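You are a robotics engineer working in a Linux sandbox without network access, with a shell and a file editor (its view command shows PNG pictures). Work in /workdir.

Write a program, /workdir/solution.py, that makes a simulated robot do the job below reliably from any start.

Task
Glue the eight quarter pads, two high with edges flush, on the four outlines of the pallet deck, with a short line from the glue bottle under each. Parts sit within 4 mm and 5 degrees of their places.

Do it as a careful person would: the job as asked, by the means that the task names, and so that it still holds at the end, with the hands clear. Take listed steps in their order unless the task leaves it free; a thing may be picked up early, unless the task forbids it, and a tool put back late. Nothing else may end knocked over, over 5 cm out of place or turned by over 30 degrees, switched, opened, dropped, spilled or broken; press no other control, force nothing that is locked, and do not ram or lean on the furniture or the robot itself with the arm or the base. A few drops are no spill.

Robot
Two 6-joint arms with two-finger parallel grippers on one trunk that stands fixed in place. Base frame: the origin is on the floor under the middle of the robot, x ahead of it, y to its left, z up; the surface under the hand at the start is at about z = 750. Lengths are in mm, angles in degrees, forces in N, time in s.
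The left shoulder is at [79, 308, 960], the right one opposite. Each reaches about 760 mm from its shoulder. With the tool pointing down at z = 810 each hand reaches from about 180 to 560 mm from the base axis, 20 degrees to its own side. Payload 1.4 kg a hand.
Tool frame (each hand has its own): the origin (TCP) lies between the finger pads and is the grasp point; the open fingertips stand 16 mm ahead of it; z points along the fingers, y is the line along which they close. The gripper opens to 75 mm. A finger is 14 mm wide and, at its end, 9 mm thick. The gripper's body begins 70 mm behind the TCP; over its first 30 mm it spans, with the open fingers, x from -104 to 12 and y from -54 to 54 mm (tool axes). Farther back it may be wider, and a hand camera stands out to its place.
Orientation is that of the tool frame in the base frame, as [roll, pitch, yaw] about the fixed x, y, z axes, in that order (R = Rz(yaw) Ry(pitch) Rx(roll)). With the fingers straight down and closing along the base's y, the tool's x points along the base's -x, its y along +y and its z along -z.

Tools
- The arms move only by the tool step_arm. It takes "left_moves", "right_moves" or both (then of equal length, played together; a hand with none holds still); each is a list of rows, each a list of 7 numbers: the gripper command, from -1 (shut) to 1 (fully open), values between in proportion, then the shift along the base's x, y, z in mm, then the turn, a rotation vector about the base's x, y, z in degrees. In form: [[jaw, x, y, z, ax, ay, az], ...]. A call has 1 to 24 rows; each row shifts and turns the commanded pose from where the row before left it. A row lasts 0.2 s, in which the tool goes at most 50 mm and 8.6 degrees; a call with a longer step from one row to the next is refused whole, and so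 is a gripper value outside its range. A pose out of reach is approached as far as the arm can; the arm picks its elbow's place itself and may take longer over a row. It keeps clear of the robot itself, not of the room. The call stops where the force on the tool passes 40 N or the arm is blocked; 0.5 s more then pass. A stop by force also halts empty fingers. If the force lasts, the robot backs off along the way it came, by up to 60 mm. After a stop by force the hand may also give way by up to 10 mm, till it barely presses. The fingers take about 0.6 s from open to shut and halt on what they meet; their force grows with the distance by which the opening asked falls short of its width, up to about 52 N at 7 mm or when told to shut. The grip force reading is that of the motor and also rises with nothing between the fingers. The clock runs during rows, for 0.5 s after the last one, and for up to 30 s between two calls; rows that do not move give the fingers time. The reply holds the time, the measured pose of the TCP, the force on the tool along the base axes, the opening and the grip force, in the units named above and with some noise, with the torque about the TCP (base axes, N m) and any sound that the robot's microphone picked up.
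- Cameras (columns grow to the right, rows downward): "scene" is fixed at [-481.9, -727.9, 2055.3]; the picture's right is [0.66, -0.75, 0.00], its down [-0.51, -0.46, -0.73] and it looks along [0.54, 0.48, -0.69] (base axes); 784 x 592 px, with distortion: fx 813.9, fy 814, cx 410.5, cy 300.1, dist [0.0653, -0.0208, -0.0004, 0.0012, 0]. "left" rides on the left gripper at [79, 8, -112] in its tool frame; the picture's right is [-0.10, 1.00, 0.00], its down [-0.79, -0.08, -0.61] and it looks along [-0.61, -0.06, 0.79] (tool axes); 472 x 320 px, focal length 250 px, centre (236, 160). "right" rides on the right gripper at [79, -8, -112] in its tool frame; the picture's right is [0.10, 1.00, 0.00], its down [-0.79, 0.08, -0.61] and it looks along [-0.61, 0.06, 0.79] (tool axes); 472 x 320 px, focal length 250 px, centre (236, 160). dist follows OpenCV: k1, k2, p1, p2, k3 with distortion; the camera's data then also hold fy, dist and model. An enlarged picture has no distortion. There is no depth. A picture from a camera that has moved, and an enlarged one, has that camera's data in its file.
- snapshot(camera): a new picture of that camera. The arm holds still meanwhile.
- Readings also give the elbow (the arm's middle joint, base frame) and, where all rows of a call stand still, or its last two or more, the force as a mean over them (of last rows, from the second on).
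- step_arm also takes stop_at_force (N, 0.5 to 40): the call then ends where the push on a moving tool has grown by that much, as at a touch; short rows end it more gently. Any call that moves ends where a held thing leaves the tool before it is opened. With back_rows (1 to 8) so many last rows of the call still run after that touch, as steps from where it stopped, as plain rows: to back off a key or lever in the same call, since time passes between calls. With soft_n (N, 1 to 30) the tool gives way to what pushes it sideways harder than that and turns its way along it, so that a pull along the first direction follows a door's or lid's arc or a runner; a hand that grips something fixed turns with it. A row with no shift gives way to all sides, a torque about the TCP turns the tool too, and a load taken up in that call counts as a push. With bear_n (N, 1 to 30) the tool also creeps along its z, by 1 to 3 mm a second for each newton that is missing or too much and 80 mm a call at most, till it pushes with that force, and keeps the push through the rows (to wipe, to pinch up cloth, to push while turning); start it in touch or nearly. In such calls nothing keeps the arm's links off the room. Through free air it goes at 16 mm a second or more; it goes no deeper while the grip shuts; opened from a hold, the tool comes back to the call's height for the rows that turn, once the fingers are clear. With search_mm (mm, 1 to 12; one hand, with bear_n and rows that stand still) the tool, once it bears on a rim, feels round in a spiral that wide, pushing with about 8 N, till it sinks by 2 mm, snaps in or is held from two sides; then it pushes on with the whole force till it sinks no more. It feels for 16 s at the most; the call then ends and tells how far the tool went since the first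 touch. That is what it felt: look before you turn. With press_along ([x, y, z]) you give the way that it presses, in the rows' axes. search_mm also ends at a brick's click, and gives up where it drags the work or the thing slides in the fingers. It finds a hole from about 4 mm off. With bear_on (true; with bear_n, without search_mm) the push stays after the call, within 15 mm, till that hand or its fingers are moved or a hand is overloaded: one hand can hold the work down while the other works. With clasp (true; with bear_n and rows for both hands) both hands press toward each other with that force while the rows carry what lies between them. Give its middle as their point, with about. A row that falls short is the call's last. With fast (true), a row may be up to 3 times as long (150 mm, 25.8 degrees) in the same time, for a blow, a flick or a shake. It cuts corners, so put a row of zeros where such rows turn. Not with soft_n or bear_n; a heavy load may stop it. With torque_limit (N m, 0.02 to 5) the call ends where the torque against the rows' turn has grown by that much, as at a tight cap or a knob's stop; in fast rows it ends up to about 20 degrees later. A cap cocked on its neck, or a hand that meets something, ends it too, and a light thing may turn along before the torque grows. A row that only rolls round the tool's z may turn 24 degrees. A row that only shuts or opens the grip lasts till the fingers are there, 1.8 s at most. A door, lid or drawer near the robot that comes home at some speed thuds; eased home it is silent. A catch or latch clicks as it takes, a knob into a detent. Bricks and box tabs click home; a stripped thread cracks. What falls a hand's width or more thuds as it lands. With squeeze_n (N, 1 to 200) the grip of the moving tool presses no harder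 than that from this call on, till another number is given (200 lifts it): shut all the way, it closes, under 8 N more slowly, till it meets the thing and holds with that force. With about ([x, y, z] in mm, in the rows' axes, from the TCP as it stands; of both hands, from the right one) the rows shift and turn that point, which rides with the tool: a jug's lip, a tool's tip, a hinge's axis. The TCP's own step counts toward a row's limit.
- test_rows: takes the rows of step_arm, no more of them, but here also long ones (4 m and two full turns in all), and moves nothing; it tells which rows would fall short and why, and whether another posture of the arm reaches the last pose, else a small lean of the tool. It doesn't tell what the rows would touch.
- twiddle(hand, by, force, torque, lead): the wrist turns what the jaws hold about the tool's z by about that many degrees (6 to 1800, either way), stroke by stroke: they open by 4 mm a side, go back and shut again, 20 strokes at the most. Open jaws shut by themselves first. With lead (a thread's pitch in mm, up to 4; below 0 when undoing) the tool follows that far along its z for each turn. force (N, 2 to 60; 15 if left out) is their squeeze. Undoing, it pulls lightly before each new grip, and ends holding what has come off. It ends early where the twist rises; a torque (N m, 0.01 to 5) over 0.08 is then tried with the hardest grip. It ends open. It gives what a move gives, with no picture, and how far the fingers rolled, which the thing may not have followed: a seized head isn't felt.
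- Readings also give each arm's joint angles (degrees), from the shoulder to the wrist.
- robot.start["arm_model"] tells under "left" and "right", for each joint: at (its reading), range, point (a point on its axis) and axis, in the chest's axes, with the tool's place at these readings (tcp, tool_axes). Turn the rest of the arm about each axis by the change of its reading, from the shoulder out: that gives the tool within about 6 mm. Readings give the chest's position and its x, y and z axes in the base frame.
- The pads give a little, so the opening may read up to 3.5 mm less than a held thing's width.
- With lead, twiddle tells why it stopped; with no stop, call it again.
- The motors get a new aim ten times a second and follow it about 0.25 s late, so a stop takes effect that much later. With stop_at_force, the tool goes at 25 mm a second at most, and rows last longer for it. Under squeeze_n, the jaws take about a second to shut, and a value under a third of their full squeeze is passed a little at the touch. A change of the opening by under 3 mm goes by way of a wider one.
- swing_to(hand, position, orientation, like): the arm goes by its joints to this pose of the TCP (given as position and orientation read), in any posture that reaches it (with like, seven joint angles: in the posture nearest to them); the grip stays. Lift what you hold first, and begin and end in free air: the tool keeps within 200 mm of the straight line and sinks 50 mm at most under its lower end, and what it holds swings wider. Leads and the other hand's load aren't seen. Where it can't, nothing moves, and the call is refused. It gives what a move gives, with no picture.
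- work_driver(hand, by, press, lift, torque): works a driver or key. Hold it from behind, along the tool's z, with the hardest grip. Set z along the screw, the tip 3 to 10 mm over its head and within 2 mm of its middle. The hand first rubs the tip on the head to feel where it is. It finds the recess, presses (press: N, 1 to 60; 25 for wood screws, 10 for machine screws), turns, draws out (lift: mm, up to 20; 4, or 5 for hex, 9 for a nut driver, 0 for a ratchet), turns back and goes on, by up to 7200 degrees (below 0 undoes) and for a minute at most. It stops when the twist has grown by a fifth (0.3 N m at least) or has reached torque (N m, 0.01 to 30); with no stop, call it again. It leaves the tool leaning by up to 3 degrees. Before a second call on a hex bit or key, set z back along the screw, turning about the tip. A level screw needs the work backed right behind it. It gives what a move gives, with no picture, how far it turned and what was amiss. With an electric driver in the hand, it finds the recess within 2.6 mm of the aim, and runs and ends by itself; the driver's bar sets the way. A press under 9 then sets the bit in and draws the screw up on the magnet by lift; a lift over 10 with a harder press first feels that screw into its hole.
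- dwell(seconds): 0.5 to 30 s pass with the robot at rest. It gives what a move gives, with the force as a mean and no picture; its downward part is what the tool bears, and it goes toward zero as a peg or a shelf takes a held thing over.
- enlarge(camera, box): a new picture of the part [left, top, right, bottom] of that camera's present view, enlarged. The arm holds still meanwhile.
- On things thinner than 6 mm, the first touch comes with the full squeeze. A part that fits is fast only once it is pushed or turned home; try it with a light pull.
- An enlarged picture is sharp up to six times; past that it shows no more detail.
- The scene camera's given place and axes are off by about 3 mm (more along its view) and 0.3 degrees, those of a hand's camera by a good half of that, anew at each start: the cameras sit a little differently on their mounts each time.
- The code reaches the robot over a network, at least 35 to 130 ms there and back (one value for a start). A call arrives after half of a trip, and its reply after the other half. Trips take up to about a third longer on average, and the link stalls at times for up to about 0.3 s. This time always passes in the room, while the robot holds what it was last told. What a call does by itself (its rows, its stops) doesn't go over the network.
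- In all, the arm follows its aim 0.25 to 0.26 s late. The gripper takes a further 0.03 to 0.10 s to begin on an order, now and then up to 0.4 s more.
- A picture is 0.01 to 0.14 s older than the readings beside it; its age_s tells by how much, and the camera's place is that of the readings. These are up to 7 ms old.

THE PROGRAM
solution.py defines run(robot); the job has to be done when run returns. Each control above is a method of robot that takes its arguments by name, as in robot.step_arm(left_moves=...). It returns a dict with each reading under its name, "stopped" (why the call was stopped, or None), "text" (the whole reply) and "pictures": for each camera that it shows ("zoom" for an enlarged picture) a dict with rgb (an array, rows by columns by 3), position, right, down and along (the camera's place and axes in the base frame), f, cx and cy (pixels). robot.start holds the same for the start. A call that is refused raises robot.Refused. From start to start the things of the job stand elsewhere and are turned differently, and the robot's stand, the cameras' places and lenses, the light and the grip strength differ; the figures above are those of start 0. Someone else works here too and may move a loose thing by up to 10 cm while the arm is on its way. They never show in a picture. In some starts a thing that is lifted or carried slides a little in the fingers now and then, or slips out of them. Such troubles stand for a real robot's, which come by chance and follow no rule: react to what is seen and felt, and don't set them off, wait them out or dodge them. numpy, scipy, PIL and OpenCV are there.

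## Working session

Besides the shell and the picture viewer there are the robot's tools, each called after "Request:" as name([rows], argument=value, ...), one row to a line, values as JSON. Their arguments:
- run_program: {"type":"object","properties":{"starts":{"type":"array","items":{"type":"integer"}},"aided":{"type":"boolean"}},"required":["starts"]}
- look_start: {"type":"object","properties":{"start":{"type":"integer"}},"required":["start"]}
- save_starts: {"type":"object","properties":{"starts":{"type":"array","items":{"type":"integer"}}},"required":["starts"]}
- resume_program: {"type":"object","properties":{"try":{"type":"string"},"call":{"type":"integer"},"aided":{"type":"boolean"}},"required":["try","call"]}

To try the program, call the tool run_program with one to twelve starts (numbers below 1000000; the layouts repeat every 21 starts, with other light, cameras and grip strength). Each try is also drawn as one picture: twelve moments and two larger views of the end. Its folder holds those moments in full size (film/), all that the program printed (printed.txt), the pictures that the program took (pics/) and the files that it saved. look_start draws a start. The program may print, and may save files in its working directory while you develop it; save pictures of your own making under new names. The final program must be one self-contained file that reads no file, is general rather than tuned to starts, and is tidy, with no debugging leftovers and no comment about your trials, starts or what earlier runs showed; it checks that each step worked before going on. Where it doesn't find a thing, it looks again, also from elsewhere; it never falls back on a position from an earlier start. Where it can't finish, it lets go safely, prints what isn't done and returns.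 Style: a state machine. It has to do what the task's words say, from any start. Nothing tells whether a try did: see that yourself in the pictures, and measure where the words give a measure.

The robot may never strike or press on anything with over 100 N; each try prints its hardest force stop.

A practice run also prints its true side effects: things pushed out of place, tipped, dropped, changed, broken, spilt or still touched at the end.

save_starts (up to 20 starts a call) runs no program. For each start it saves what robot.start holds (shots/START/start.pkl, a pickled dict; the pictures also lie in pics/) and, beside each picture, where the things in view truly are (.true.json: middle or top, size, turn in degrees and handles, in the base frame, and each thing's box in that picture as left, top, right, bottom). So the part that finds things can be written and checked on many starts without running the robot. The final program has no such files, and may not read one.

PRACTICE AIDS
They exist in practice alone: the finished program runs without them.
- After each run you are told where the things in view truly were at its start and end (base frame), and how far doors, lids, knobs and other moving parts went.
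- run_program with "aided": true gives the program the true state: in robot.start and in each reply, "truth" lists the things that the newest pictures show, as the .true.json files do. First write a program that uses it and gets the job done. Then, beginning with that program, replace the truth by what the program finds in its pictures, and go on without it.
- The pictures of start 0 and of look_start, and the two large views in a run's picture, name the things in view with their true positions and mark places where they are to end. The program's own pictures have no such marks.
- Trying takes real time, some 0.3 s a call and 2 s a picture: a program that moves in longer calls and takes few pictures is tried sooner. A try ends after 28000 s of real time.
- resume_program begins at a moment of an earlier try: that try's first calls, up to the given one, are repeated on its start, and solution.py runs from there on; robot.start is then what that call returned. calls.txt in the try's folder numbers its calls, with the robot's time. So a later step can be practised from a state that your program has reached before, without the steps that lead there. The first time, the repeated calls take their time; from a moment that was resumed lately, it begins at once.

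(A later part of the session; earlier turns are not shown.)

Request:
run_program(starts=[184,185,186,187,188,189,190,191,192,193,194,195])

```text
start 184: the program ran to its end; ended at 909 s after 495 calls; force stops 0; side effects: none; picture: runs/061_start184/film.png
truly, at the start (base frame, mm): quarter pad middle [353.0, -215.0, 765.0], turned -91.0 degrees; quarter pad middle [366.0, 278.0, 765.0], turned -2.0 degrees; quarter pad middle [421.0, -339.0, 765.0], turned 91.0 degrees; quarter pad middle [461.0, 376.0, 765.0], turned -88.0 degrees; quarter pad middle [498.0, -217.0, 765.0], turned 81.0 degrees; quarter pad middle [587.0, 333.0, 765.0], turned 114.0 degrees; quarter pad middle [643.0, -226.0, 765.0], turned -108.0 degrees; quarter pad middle [629.0, 195.0, 765.0], turned -84.0 degrees; short wall middle [364.0, 555.0, 808.0], turned -90.0 degrees; short wall middle [397.0, 555.0, 808.0], turned -90.0 degrees; white divider middle [430.0, 555.0, 800.0], turned -90.0 degrees; long wall middle [463.0, 555.0, 808.0], turned -90.0 degrees; long wall middle [496.0, 555.0, 808.0], turned -90.0 degrees; corner post middle [595.0, 490.0, 821.0], turned 180.0 degrees; corner protector middle [495.0, -552.0, 830.0], turned 10.0 degrees; corner post middle [595.0, 550.0, 821.0], turned 90.0 degrees
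truly, at the end (base frame, mm): quarter pad middle [528.0, -68.0, 788.0], turned -90.0 degrees; quarter pad middle [405.0, 107.0, 788.0], turned -90.0 degrees; quarter pad middle [527.0, -68.0, 819.0], turned -90.0 degrees; quarter pad middle [527.0, 106.0, 788.0], turned 90.0 degrees; quarter pad middle [405.0, -70.0, 789.0], turned 90.0 degrees; quarter pad middle [527.0, 107.0, 818.0], turned 90.0 degrees; quarter pad middle [405.0, -70.0, 819.0], turned 90.0 degrees; quarter pad middle [405.0, 107.0, 819.0], turned -90.0 degrees; short wall middle [364.0, 555.0, 808.0], turned -90.0 degrees; short wall middle [397.0, 555.0, 808.0], turned -90.0 degrees; white divider middle [430.0, 555.0, 800.0], turned -90.0 degrees; corner protector middle [495.0, -552.0, 830.0], turned 10.0 degrees; long wall middle [463.0, 555.0, 808.0], turned -90.0 degrees; long wall middle [496.0, 555.0, 808.0], turned -90.0 degrees
All eight pads are glued on.

start 185: the program ran to its end; ended at 1080 s after 630 calls; force stops 0; side effects: none; picture: runs/061_start185/film.png
truly, at the start (base frame, mm): quarter pad middle [481.0, -167.0, 765.0], turned 11.0 degrees; quarter pad middle [351.0, 396.0, 765.0], turned 174.0 degrees; quarter pad middle [729.0, 87.0, 765.0], turned 25.0 degrees; quarter pad middle [362.0, 524.0, 765.0], turned -128.0 degrees; quarter pad middle [342.0, -93.0, 765.0], turned 26.0 degrees; quarter pad middle [587.0, 322.0, 765.0], turned -74.0 degrees; quarter pad middle [595.0, -189.0, 765.0], turned 88.0 degrees; quarter pad middle [530.0, 495.0, 765.0], turned -170.0 degrees; short wall middle [314.0, 705.0, 808.0], turned -90.0 degrees; short wall middle [347.0, 705.0, 808.0], turned -90.0 degrees; white divider middle [380.0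, 705.0, 800.0], turned -90.0 degrees; long wall middle [413.0, 705.0, 808.0], turned -90.0 degrees; long wall middle [446.0, 705.0, 808.0], turned -90.0 degrees; corner protector middle [445.0, -402.0, 830.0], turned 10.0 degrees; corner post middle [545.0, 640.0, 821.0], turned 180.0 degrees; pallet deck middle [415.0, 170.0, 765.0], turned -90.0 degrees
truly, at the end (base frame, mm): quarter pad middle [355.0, 83.0, 789.0], turned 90.0 degrees; quarter pad middle [355.0, 259.0, 789.0], turned 90.0 degrees; quarter pad middle [478.0, 258.0, 819.0], turned -90.0 degrees; quarter pad middle [478.0, 81.0, 788.0], turned 90.0 degrees; quarter pad middle [356.0, 258.0, 819.0], turned 90.0 degrees; quarter pad middle [355.0, 82.0, 819.0], turned -90.0 degrees; quarter pad middle [478.0, 82.0, 819.0], turned 90.0 degrees; quarter pad middle [478.0, 259.0, 789.0], turned 90.0 degrees; short wall middle [314.0, 705.0, 808.0], turned -90.0 degrees; short wall middle [347.0, 705.0, 808.0], turned -90.0 degrees; corner protector middle [445.0, -402.0, 830.0], turned 10.0 degrees; long wall middle [413.0, 705.0, 808.0], turned -90.0 degrees; long wall middle [446.0, 705.0, 808.0], turned -90.0 degrees; skew-cut single-ply offcut middle [572.0, -592.0, 925.0], turned 51.0 degrees; corner post middle [545.0, 640.0, 821.0], turned 180.0 degrees
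All eight pads are glued on.

start 186: the program ran to its end; ended at 922 s after 513 calls; force stops 0; side effects: none; picture: runs/061_start186/film.png
truly, at the start (base frame, mm): quarter pad middle [312.0, -137.0, 765.0], turned -106.0 degrees; quarter pad middle [321.0, 442.0, 765.0], turned -88.0 degrees; quarter pad middle [426.0, -181.0, 765.0], turned -88.0 degrees; quarter pad middle [410.0, 347.0, 765.0], turned -80.0 degrees; quarter pad middle [504.0, -161.0, 765.0], turned -85.0 degrees; quarter pad middle [654.0, 143.0, 765.0], turned 121.0 degrees; quarter pad middle [724.0, -8.0, 765.0], turned -96.0 degrees; quarter pad middle [524.0, 458.0, 765.0], turned 9.0 degrees; short wall middle [314.0, 655.0, 808.0], turned -90.0 degrees; short wall middle [347.0, 655.0, 808.0], turned -90.0 degrees; white divider middle [380.0, 655.0, 800.0], turned -90.0 degrees; long wall middle [413.0, 655.0, 808.0], turned -90.0 degrees; long wall middle [446.0, 655.0, 808.0], turned -90.0 degrees; pallet deck middle [415.0, 120.0, 765.0], turned -90.0 degrees; corner post middle [545.0, 590.0, 821.0], turned 180.0 degrees; foam-tipped glue bottle middle [595.0, 30.0, 839.0], turned -90.0 degrees
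truly, at the end (base frame, mm): quarter pad middle [354.0, 32.0, 789.0], turned -90.0 degrees; quarter pad middle [354.0, 210.0, 818.0], turned 90.0 degrees; quarter pad middle [354.0, 32.0, 820.0], turned -90.0 degrees; quarter pad middle [353.0, 211.0, 788.0], turned 90.0 degrees; quarter pad middle [477.0, 34.0, 789.0], turned -90.0 degrees; quarter pad middle [477.0, 209.0, 819.0], turned -90.0 degrees; quarter pad middle [478.0, 32.0, 819.0], turned -90.0 degrees; quarter pad middle [478.0, 209.0, 788.0], turned -90.0 degrees; short wall middle [314.0, 655.0, 808.0], turned -90.0 degrees; short wall middle [347.0, 655.0, 808.0], turned -90.0 degrees; corner protector middle [445.0, -452.0, 830.0], turned 10.0 degrees; white divider middle [380.0, 655.0, 800.0], turned -90.0 degrees; long wall middle [413.0, 655.0, 808.0], turned -90.0 degrees; long wall middle [446.0, 655.0, 808.0], turned -90.0 degrees; skew-cut single-ply offcut middle [572.0, -642.0, 925.0], turned 51.0 degrees
All eight pads are glued on.

start 187: the program ran to its end; ended at 884 s after 517 calls; force stops 0; side effects: none; picture: runs/061_start187/film.png
truly, at the start (base frame, mm): quarter pad middle [321.0, -128.0, 765.0], turned 124.0 degrees; quarter pad middle [327.0, 440.0, 765.0], turned -78.0 degrees; quarter pad middle [455.0, -162.0, 765.0], turned 26.0 degrees; quarter pad middle [417.0, 443.0, 765.0], turned -91.0 degrees; quarter pad middle [656.0, -252.0, 765.0], turned -126.0 degrees; quarter pad middle [555.0, 392.0, 765.0], turned -76.0 degrees; quarter pad middle [631.0, -102.0, 765.0], turned -126.0 degrees; quarter pad middle [603.0, 243.0, 765.0], turned -97.0 degrees; short wall middle [314.0, 655.0, 808.0], turned -90.0 degrees; short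 wall middle [347.0, 655.0, 808.0], turned -90.0 degrees; white divider middle [380.0, 655.0, 800.0], turned -90.0 degrees; long wall middle [413.0, 655.0, 808.0], turned -90.0 degrees; long wall middle [446.0, 655.0, 808.0], turned -90.0 degrees; corner post middle [545.0, 590.0, 821.0], turned 180.0 degrees; pallet deck middle [415.0, 120.0, 765.0], turned -90.0 degrees; corner post middle [545.0, 650.0, 821.0], turned 90.0 degrees
truly, at the end (base frame, mm): quarter pad middle [354.0, 32.0, 788.0], turned -90.0 degrees; quarter pad middle [477.0, 209.0, 789.0], turned -90.0 degrees; quarter pad middle [354.0, 32.0, 818.0], turned 90.0 degrees; quarter pad middle [478.0, 33.0, 789.0], turned 90.0 degrees; quarter pad middle [478.0, 30.0, 819.0], turned -90.0 degrees; quarter pad middle [355.0, 208.0, 789.0], turned 90.0 degrees; quarter pad middle [477.0, 208.0, 819.0], turned -90.0 degrees; quarter pad middle [355.0, 208.0, 819.0], turned 90.0 degrees; short wall middle [347.0, 655.0, 808.0], turned -90.0 degrees; white divider middle [380.0, 655.0, 800.0], turned -90.0 degrees; corner protector middle [445.0, -452.0, 830.0], turned 10.0 degrees; long wall middle [413.0, 655.0, 808.0], turned -90.0 degrees; long wall middle [446.0, 655.0, 808.0], turned -90.0 degrees; corner post middle [545.0, 590.0, 821.0], turned 180.0 degrees; skew-cut single-ply offcut middle [572.0, -642.0, 925.0], turned 51.0 degrees; corner post middle [545.0, 650.0, 821.0], turned 90.0 degrees
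All eight pads are glued on.

start 188: the program ran to its end; ended at 809 s after 462 calls; force stops 0; side effects: none; picture: runs/061_start188/film.png
truly, at the start (base frame, mm): quarter pad middle [339.0, -94.0, 765.0], turned -92.0 degrees; quarter pad middle [312.0, 532.0, 765.0], turned 152.0 degrees; quarter pad middle [420.0, -105.0, 765.0], turned -95.0 degrees; quarter pad middle [332.0, 405.0, 765.0], turned -90.0 degrees; quarter pad middle [514.0, -92.0, 765.0], turned -105.0 degrees; quarter pad middle [594.0, 214.0, 765.0], turned 90.0 degrees; quarter pad middle [713.0, -81.0, 765.0], turned -136.0 degrees; quarter pad middle [495.0, 466.0, 765.0], turned 169.0 degrees; short wall middle [314.0, 705.0, 808.0], turned -90.0 degrees; short wall middle [347.0, 705.0, 808.0], turned -90.0 degrees; white divider middle [380.0, 705.0, 800.0], turned -90.0 degrees; long wall middle [413.0, 705.0, 808.0], turned -90.0 degrees; long wall middle [446.0, 705.0, 808.0], turned -90.0 degrees; corner protector middle [445.0, -402.0, 830.0], turned 10.0 degrees; corner post middle [545.0, 640.0, 821.0], turned 180.0 degrees; pallet deck middle [415.0, 170.0, 765.0], turned -90.0 degrees
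truly, at the end (base frame, mm): quarter pad middle [477.0, 83.0, 789.0], turned -90.0 degrees; quarter pad middle [477.0, 259.0, 818.0], turned -90.0 degrees; quarter pad middle [354.0, 84.0, 788.0], turned -90.0 degrees; quarter pad middle [356.0, 259.0, 788.0], turned 90.0 degrees; quarter pad middle [354.0, 83.0, 818.0], turned -90.0 degrees; quarter pad middle [356.0, 258.0, 819.0], turned -90.0 degrees; quarter pad middle [477.0, 83.0, 820.0], turned -90.0 degrees; quarter pad middle [477.0, 259.0, 788.0], turned 90.0 degrees; short wall middle [314.0, 705.0, 808.0], turned -90.0 degrees; short wall middle [347.0, 705.0, 808.0], turned -90.0 degrees; corner protector middle [445.0, -402.0, 830.0], turned 10.0 degrees; white divider middle [380.0, 705.0, 800.0], turned -90.0 degrees; long wall middle [413.0, 705.0, 808.0], turned -90.0 degrees; long wall middle [446.0, 705.0, 808.0], turned -90.0 degrees; skew-cut single-ply offcut middle [572.0, -592.0, 925.0], turned 51.0 degrees; corner post middle [545.0, 640.0, 821.0], turned 180.0 degrees
All eight pads are glued on.

start 189: the program ran to its end; ended at 969 s after 527 calls; force stops 0; side effects: none; picture: runs/061_start189/film.png
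truly, at the start (base frame, mm): quarter pad middle [353.0, -152.0, 765.0], turned 53.0 degrees; quarter pad middle [382.0, 396.0, 765.0], turned -126.0 degrees; quarter pad middle [452.0, -242.0, 765.0], turned 92.0 degrees; quarter pad middle [637.0, 153.0, 765.0], turned 180.0 degrees; quarter pad middle [550.0, -166.0, 765.0], turned -70.0 degrees; quarter pad middle [515.0, 412.0, 765.0], turned 123.0 degrees; quarter pad middle [694.0, -111.0, 765.0], turned 11.0 degrees; quarter pad middle [634.0, 294.0, 765.0], turned 85.0 degrees; corner protector middle [495.0, -452.0, 830.0], turned 10.0 degrees; short wall middle [364.0, 655.0, 808.0], turned -90.0 degrees; short wall middle [397.0, 655.0, 808.0], turned -90.0 degrees; white divider middle [430.0, 655.0, 800.0], turned -90.0 degrees; long wall middle [463.0, 655.0, 808.0], turned -90.0 degrees; long wall middle [496.0, 655.0, 808.0], turned -90.0 degrees; corner post middle [595.0, 590.0, 821.0], turned 180.0 degrees; pallet deck middle [465.0, 120.0, 765.0], turned -90.0 degrees
truly, at the end (base frame, mm): quarter pad middle [405.0, 35.0, 819.0], turned 91.0 degrees; quarter pad middle [527.0, 207.0, 788.0], turned -90.0 degrees; quarter pad middle [404.0, 34.0, 788.0], turned -90.0 degrees; quarter pad middle [528.0, 32.0, 788.0], turned 90.0 degrees; quarter pad middle [529.0, 34.0, 819.0], turned 90.0 degrees; quarter pad middle [405.0, 209.0, 788.0], turned 90.0 degrees; quarter pad middle [527.0, 209.0, 819.0], turned -90.0 degrees; quarter pad middle [405.0, 209.0, 819.0], turned -90.0 degrees; long wall middle [463.0, 655.0, 808.0], turned -90.0 degrees; corner protector middle [495.0, -452.0, 830.0], turned 10.0 degrees; long wall middle [496.0, 655.0, 808.0], turned -90.0 degrees
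All eight pads are glued on.

start 190: the program ran to its end; ended at 796 s after 435 calls; force stops 0; side effects: none; picture: runs/061_start190/film.png
truly, at the start (base frame, mm): quarter pad middle [310.0, -164.0, 765.0], turned -19.0 degrees; quarter pad middle [299.0, 409.0, 765.0], turned -85.0 degrees; quarter pad middle [423.0, -177.0, 765.0], turned -88.0 degrees; quarter pad middle [377.0, 374.0, 765.0], turned -86.0 degrees; quarter pad middle [534.0, -126.0, 765.0], turned -118.0 degrees; quarter pad middle [619.0, 269.0, 765.0], turned -87.0 degrees; quarter pad middle [637.0, -94.0, 765.0], turned 86.0 degrees; quarter pad middle [497.0, 416.0, 765.0], turned 115.0 degrees; short wall middle [314.0, 655.0, 808.0], turned -90.0 degrees; short wall middle [347.0, 655.0, 808.0], turned -90.0 degrees; white divider middle [380.0, 655.0, 800.0], turned -90.0 degrees; long wall middle [413.0, 655.0, 808.0], turned -90.0 degrees; corner protector middle [445.0, -452.0, 830.0], turned 10.0 degrees; long wall middle [446.0, 655.0, 808.0], turned -90.0 degrees; corner post middle [545.0, 590.0, 821.0], turned 180.0 degrees; foam-tipped glue bottle middle [595.0, 30.0, 839.0], turned -90.0 degrees
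truly, at the end (base frame, mm): quarter pad middle [354.0, 32.0, 819.0], turned 90.0 degrees; quarter pad middle [355.0, 209.0, 819.0], turned 90.0 degrees; quarter pad middle [354.0, 32.0, 788.0], turned -90.0 degrees; quarter pad middle [477.0, 208.0, 788.0], turned 90.0 degrees; quarter pad middle [476.0, 32.0, 789.0], turned -90.0 degrees; quarter pad middle [478.0, 209.0, 819.0], turned -90.0 degrees; quarter pad middle [475.0, 31.0, 819.0], turned 90.0 degrees; quarter pad middle [354.0, 210.0, 789.0], turned 90.0 degrees; corner protector middle [445.0, -452.0, 830.0], turned 10.0 degrees; white divider middle [380.0, 655.0, 800.0], turned -90.0 degrees; long wall middle [413.0, 655.0, 808.0], turned -90.0 degrees; long wall middle [446.0, 655.0, 808.0], turned -90.0 degrees; skew-cut single-ply offcut middle [572.0, -642.0, 925.0], turned 51.0 degrees; corner post middle [545.0, 590.0, 821.0], turned 180.0 degrees
All eight pads are glued on.

start 191: the program ran to its end; ended at 741 s after 420 calls; force stops 0; side effects: none; picture: runs/061_start191/film.png
truly, at the start (base frame, mm): quarter pad middle [310.0, -187.0, 765.0], turned 136.0 degrees; quarter pad middle [307.0, 505.0, 765.0], turned 40.0 degrees; quarter pad middle [423.0, -108.0, 765.0], turned -85.0 degrees; quarter pad middle [425.0, 451.0, 765.0], turned -105.0 degrees; quarter pad middle [502.0, -101.0, 765.0], turned -88.0 degrees; quarter pad middle [607.0, 195.0, 765.0], turned -67.0 degrees; quarter pad middle [614.0, -50.0, 765.0], turned -172.0 degrees; quarter pad middle [601.0, 424.0, 765.0], turned 33.0 degrees; corner protector middle [445.0, -402.0, 830.0], turned 10.0 degrees; short wall middle [314.0, 705.0, 808.0], turned -90.0 degrees; short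 wall middle [347.0, 705.0, 808.0], turned -90.0 degrees; white divider middle [380.0, 705.0, 800.0], turned -90.0 degrees; long wall middle [413.0, 705.0, 808.0], turned -90.0 degrees; long wall middle [446.0, 705.0, 808.0], turned -90.0 degrees; foam-tipped glue bottle middle [595.0, 80.0, 839.0], turned -90.0 degrees; pallet deck middle [415.0, 170.0, 765.0], turned -90.0 degrees
truly, at the end (base frame, mm): quarter pad middle [355.0, 258.0, 819.0], turned 90.0 degrees; quarter pad middle [476.0, 259.0, 818.0], turned -90.0 degrees; quarter pad middle [476.0, 258.0, 788.0], turned -90.0 degrees; quarter pad middle [355.0, 259.0, 789.0], turned 90.0 degrees; quarter pad middle [353.0, 82.0, 788.0], turned -90.0 degrees; quarter pad middle [477.0, 82.0, 818.0], turned -90.0 degrees; quarter pad middle [354.0, 83.0, 819.0], turned -90.0 degrees; quarter pad middle [477.0, 83.0, 788.0], turned -90.0 degrees; short wall middle [314.0, 705.0, 808.0], turned -90.0 degrees; corner protector middle [445.0, -402.0, 830.0], turned 10.0 degrees; short wall middle [347.0, 705.0, 808.0], turned -90.0 degrees; white divider middle [380.0, 705.0, 800.0], turned -90.0 degrees; long wall middle [413.0, 705.0, 808.0], turned -90.0 degrees; long wall middle [446.0, 705.0, 808.0], turned -90.0 degrees; skew-cut single-ply offcut middle [572.0, -592.0, 925.0], turned 51.0 degrees; corner post middle [545.0, 640.0, 821.0], turned 180.0 degrees
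All eight pads are glued on.

start 192: the program ran to its end; ended at 1152 s after 592 calls; force stops 0; side effects: none; picture: runs/061_start192/film.png
truly, at the start (base frame, mm): quarter pad middle [351.0, -212.0, 765.0], turned -87.0 degrees; quarter pad middle [382.0, 452.0, 765.0], turned 118.0 degrees; quarter pad middle [442.0, -180.0, 765.0], turned 107.0 degrees; quarter pad middle [662.0, 191.0, 765.0], turned 65.0 degrees; quarter pad middle [541.0, -122.0, 765.0], turned -88.0 degrees; quarter pad middle [507.0, 480.0, 765.0], turned 81.0 degrees; quarter pad middle [704.0, -144.0, 765.0], turned 78.0 degrees; quarter pad middle [667.0, 486.0, 765.0], turned 31.0 degrees; short wall middle [364.0, 655.0, 808.0], turned -90.0 degrees; short wall middle [397.0, 655.0, 808.0], turned -90.0 degrees; white divider middle [430.0, 655.0, 800.0], turned -90.0 degrees; long wall middle [463.0, 655.0, 808.0], turned -90.0 degrees; corner protector middle [495.0, -452.0, 830.0], turned 10.0 degrees; long wall middle [496.0, 655.0, 808.0], turned -90.0 degrees; corner post middle [595.0, 590.0, 821.0], turned 180.0 degrees; pallet deck middle [465.0, 120.0, 765.0], turned -90.0 degrees
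truly, at the end (base frame, mm): quarter pad middle [403.0, 33.0, 788.0], turned -90.0 degrees; quarter pad middle [403.0, 209.0, 788.0], turned 90.0 degrees; quarter pad middle [403.0, 34.0, 819.0], turned 90.0 degrees; quarter pad middle [403.0, 209.0, 818.0], turned -90.0 degrees; quarter pad middle [525.0, 33.0, 788.0], turned -90.0 degrees; quarter pad middle [526.0, 209.0, 788.0], turned 90.0 degrees; quarter pad middle [526.0, 33.0, 819.0], turned 90.0 degrees; quarter pad middle [527.0, 210.0, 819.0], turned -90.0 degrees; short wall middle [364.0, 655.0, 808.0], turned -90.0 degrees; short wall middle [397.0, 655.0, 808.0], turned -90.0 degrees; corner protector middle [495.0, -452.0, 830.0], turned 10.0 degrees; white divider middle [430.0, 655.0, 800.0], turned -90.0 degrees; long wall middle [463.0, 655.0, 808.0], turned -90.0 degrees; long wall middle [496.0, 655.0, 808.0], turned -90.0 degrees
All eight pads are glued on.

start 193: the program ran to its end; ended at 796 s after 439 calls; force stops 0; side effects: none; picture: runs/061_start193/film.png
truly, at the start (base frame, mm): quarter pad middle [646.0, 306.0, 765.0], turned 137.0 degrees; quarter pad middle [23.0, 619.0, 765.0], turned -43.0 degrees; quarter pad middle [547.0, 155.0, 765.0], turned -82.0 degrees; quarter pad middle [88.0, 496.0, 765.0], turned -90.0 degrees; quarter pad middle [434.0, 128.0, 765.0], turned -52.0 degrees; quarter pad middle [215.0, 758.0, 765.0], turned 5.0 degrees; quarter pad middle [640.0, 438.0, 765.0], turned -29.0 degrees; quarter pad middle [478.0, 603.0, 765.0], turned 97.0 degrees; pallet deck middle [315.0, 414.0, 765.0], turned -45.0 degrees; corner post middle [74.0, 837.0, 821.0], turned -135.0 degrees; foam-tipped glue bottle middle [506.0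, 477.0, 839.0], turned -45.0 degrees; long wall middle [-65.0, 791.0, 808.0], turned -45.0 degrees; short wall middle [-112.0, 744.0, 808.0], turned -45.0 degrees; long wall middle [-42.0, 814.0, 808.0], turned -45.0 degrees; white divider middle [-88.0, 767.0, 800.0], turned -45.0 degrees; corner post middle [31.0, 880.0, 821.0], turned 135.0 degrees
truly, at the end (base frame, mm): quarter pad middle [295.0, 520.0, 819.0], turned -45.0 degrees; quarter pad middle [420.0, 396.0, 789.0], turned 135.0 degrees; quarter pad middle [296.0, 521.0, 788.0], turned -45.0 degrees; quarter pad middle [208.0, 433.0, 788.0], turned 135.0 degrees; quarter pad middle [333.0, 309.0, 789.0], turned -45.0 degrees; quarter pad middle [421.0, 396.0, 820.0], turned -45.0 degrees; quarter pad middle [334.0, 309.0, 820.0], turned -45.0 degrees; quarter pad middle [209.0, 434.0, 819.0], turned -45.0 degrees; pallet deck middle [315.0, 415.0, 765.0], turned -45.0 degrees; foam-tipped glue bottle middle [504.0, 477.0, 839.0], turned -44.0 degrees; corner post middle [74.0, 837.0, 821.0], turned -135.0 degrees; long wall middle [-65.0, 791.0, 808.0], turned -45.0 degrees; long wall middle [-42.0, 814.0, 808.0], turned -45.0 degrees; short wall middle [-112.0, 744.0, 808.0], turned -45.0 degrees; white divider middle [-88.0, 767.0, 800.0], turned -45.0 degrees; short wall middle [-135.0, 721.0, 808.0], turned -45.0 degrees
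All eight pads are glued on.

start 194: the program ran to its end; ended at 800 s after 439 calls; force stops 0; side effects: none; picture: runs/061_start194/film.png
truly, at the start (base frame, mm): quarter pad middle [326.0, -95.0, 765.0], turned -95.0 degrees; quarter pad middle [301.0, 478.0, 765.0], turned -55.0 degrees; quarter pad middle [405.0, -49.0, 765.0], turned -92.0 degrees; quarter pad middle [405.0, 458.0, 765.0], turned -96.0 degrees; quarter pad middle [500.0, -33.0, 765.0], turned -114.0 degrees; quarter pad middle [492.0, 491.0, 765.0], turned -79.0 degrees; quarter pad middle [687.0, 4.0, 765.0], turned 171.0 degrees; quarter pad middle [616.0, 464.0, 765.0], turned -96.0 degrees; corner protector middle [445.0, -352.0, 830.0], turned 10.0 degrees; short wall middle [314.0, 755.0, 808.0], turned -90.0 degrees; short wall middle [347.0, 755.0, 808.0], turned -90.0 degrees; white divider middle [380.0, 755.0, 800.0], turned -90.0 degrees; pallet deck middle [415.0, 220.0, 765.0], turned -90.0 degrees; long wall middle [413.0, 755.0, 808.0], turned -90.0 degrees; long wall middle [446.0, 755.0, 808.0], turned -90.0 degrees; corner post middle [545.0, 690.0, 821.0], turned 180.0 degrees
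truly, at the end (base frame, mm): quarter pad middle [354.0, 131.0, 788.0], turned -90.0 degrees; quarter pad middle [354.0, 131.0, 819.0], turned -90.0 degrees; quarter pad middle [477.0, 132.0, 789.0], turned -90.0 degrees; quarter pad middle [478.0, 308.0, 789.0], turned 90.0 degrees; quarter pad middle [478.0, 308.0, 819.0], turned -90.0 degrees; quarter pad middle [354.0, 308.0, 788.0], turned 90.0 degrees; quarter pad middle [477.0, 133.0, 819.0], turned 90.0 degrees; quarter pad middle [355.0, 308.0, 819.0], turned -89.0 degrees; short wall middle [314.0, 755.0, 808.0], turned -90.0 degrees; short wall middle [347.0, 755.0, 808.0], turned -90.0 degrees; corner protector middle [445.0, -352.0, 830.0], turned 10.0 degrees; white divider middle [380.0, 755.0, 800.0], turned -90.0 degrees; long wall middle [413.0, 755.0, 808.0], turned -90.0 degrees; long wall middle [446.0, 755.0, 808.0], turned -90.0 degrees; skew-cut single-ply offcut middle [572.0, -542.0, 925.0], turned 51.0 degrees
All eight pads are glued on.

start 195: the program ran to its end; ended at 867 s after 477 calls; force stops 0; side effects: none; picture: runs/061_start195/film.png
truly, at the start (base frame, mm): quarter pad middle [283.0, -62.0, 765.0], turned -94.0 degrees; quarter pad middle [312.0, 444.0, 765.0], turned -119.0 degrees; quarter pad middle [438.0, -122.0, 765.0], turned -61.0 degrees; quarter pad middle [414.0, 444.0, 765.0], turned -90.0 degrees; quarter pad middle [649.0, -170.0, 765.0], turned 66.0 degrees; quarter pad middle [498.0, 528.0, 765.0], turned -80.0 degrees; quarter pad middle [686.0, -8.0, 765.0], turned -103.0 degrees; quarter pad middle [599.0, 462.0, 765.0], turned -89.0 degrees; short wall middle [314.0, 705.0, 808.0], turned -90.0 degrees; short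 wall middle [347.0, 705.0, 808.0], turned -90.0 degrees; white divider middle [380.0, 705.0, 800.0], turned -90.0 degrees; long wall middle [413.0, 705.0, 808.0], turned -90.0 degrees; long wall middle [446.0, 705.0, 808.0], turned -90.0 degrees; corner protector middle [445.0, -402.0, 830.0], turned 10.0 degrees; corner post middle [545.0, 640.0, 821.0], turned 180.0 degrees; pallet deck middle [415.0, 170.0, 765.0], turned -90.0 degrees
truly, at the end (base frame, mm): quarter pad middle [477.0, 83.0, 788.0], turned -90.0 degrees; quarter pad middle [355.0, 258.0, 789.0], turned 90.0 degrees; quarter pad middle [355.0, 81.0, 789.0], turned 90.0 degrees; quarter pad middle [356.0, 259.0, 819.0], turned 90.0 degrees; quarter pad middle [355.0, 82.0, 819.0], turned 90.0 degrees; quarter pad middle [479.0, 259.0, 788.0], turned 90.0 degrees; quarter pad middle [476.0, 84.0, 819.0], turned -90.0 degrees; quarter pad middle [478.0, 259.0, 819.0], turned -90.0 degrees; short wall middle [314.0, 705.0, 808.0], turned -90.0 degrees; corner protector middle [445.0, -402.0, 830.0], turned 10.0 degrees; short wall middle [347.0, 705.0, 808.0], turned -90.0 degrees; white divider middle [380.0, 705.0, 800.0], turned -90.0 degrees; long wall middle [413.0, 705.0, 808.0], turned -90.0 degrees; long wall middle [446.0, 705.0, 808.0], turned -90.0 degrees; skew-cut single-ply offcut middle [572.0, -592.0, 925.0], turned 51.0 degrees; corner post middle [545.0, 640.0, 821.0], turned 180.0 degrees
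All eight pads are glued on.
```

```bash
cd /workdir; md5sum solution.py; cd dev; cat > m61.py <<'EOF'
import numpy as np
def level(name,deck,pads):
    x,y,yaw=deck;a=np.radians(yaw);R=np.array([[np.cos(a),np.sin(a)],[-np.sin(a),np.cos(a)]])
    P=np.array(pads,float);L=(P[:,:2]-[x,y])@R.T;T=np.c_[np.sign(L[:,0])*88,np.sign(L[:,1])*61.5]
    e=np.linalg.norm(L-T,axis=1)
    fl=[np.linalg.norm(L[i]-L[j]) for i in range(len(L)) for j in range(i) if (T[i]==T[j]).all()]
    print(name,len(P),'pads',len(fl),'stacks; worst off place %.1f, worst between layers %.1f'%(e.max(),max(fl)))
if __name__=='__main__':
    level(184,(465,20,-90),[(528,-68),(405,107),(527,-68),(527,106),(405,-70),(527,107),(405,-70),(405,107)])
    level(185,(415,170,-90),[(355,83),(355,259),(478,258),(478,81),(356,258),(355,82),(478,82),(478,259)])
    level(186,(415,120,-90),[(354,32),(354,210),(354,32),(353,211),(477,34),(477,209),(478,32),(478,209)])
    level(187,(415,120,-90),[(354,32),(477,209),(354,32),(478,33),(478,30),(355,208),(477,208),(355,208)])
    level(188,(415,170,-90),[(477,83),(477,259),(354,84),(356,259),(354,83),(356,258),(477,83),(477,259)])
    level(189,(465,120,-90),[(405,35),(527,207),(404,34),(528,32),(529,34),(405,209),(527,209),(405,209)])
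    level(190,(415,120,-90),[(354,32),(355,209),(354,32),(477,208),(476,32),(478,209),(475,31),(354,210)])
    level(191,(415,170,-90),[(355,258),(476,259),(476,258),(355,259),(353,82),(477,82),(354,83),(477,83)])
    level(192,(465,120,-90),[(403,33),(403,209),(403,34),(403,209),(525,33),(526,209),(526,33),(527,210)])
    level(193,(315,415,-45),[(295,520),(420,396),(296,521),(208,433),(333,309),(421,396),(334,309),(209,434)])
    level(194,(415,220,-90),[(354,131),(354,131),(477,132),(478,308),(478,308),(354,308),(477,133),(355,308)])
    level(195,(415,170,-90),[(477,83),(355,258),(355,81),(356,259),(355,82),(479,259),(476,84),(478,259)])
EOF
python m61.py; cd ../runs; head -5 061_start193/calls.txt | cut -c1-200; cat 061_start*/calls.txt | grep -ic "thud\|left the tool\|stopped"
```

```text
d146353a6aa3da142250f72818963af3  solution.py
184 8 pads 4 stacks; worst off place 2.5, worst between layers 1.0
185 8 pads 4 stacks; worst off place 2.5, worst between layers 1.4
186 8 pads 4 stacks; worst off place 3.0, worst between layers 2.2
187 8 pads 4 stacks; worst off place 2.5, worst between layers 3.0
188 8 pads 4 stacks; worst off place 2.7, worst between layers 1.0
189 8 pads 4 stacks; worst off place 3.4, worst between layers 2.2
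190 8 pads 4 stacks; worst off place 2.1, worst between layers 1.4
191 8 pads 4 stacks; worst off place 1.8, worst between layers 1.4
192 8 pads 4 stacks; worst off place 2.1, worst between layers 1.4
193 8 pads 4 stacks; worst off place 1.5, worst between layers 1.4
194 8 pads 4 stacks; worst off place 1.5, worst between layers 1.0
195 8 pads 4 stacks; worst off place 2.7, worst between layers 1.4
1 4.3 s step_arm
2 7.7 s step_arm
3 7.8 s snapshot
4 10.7 s step_arm
5 10.8 s snapshot
0
```

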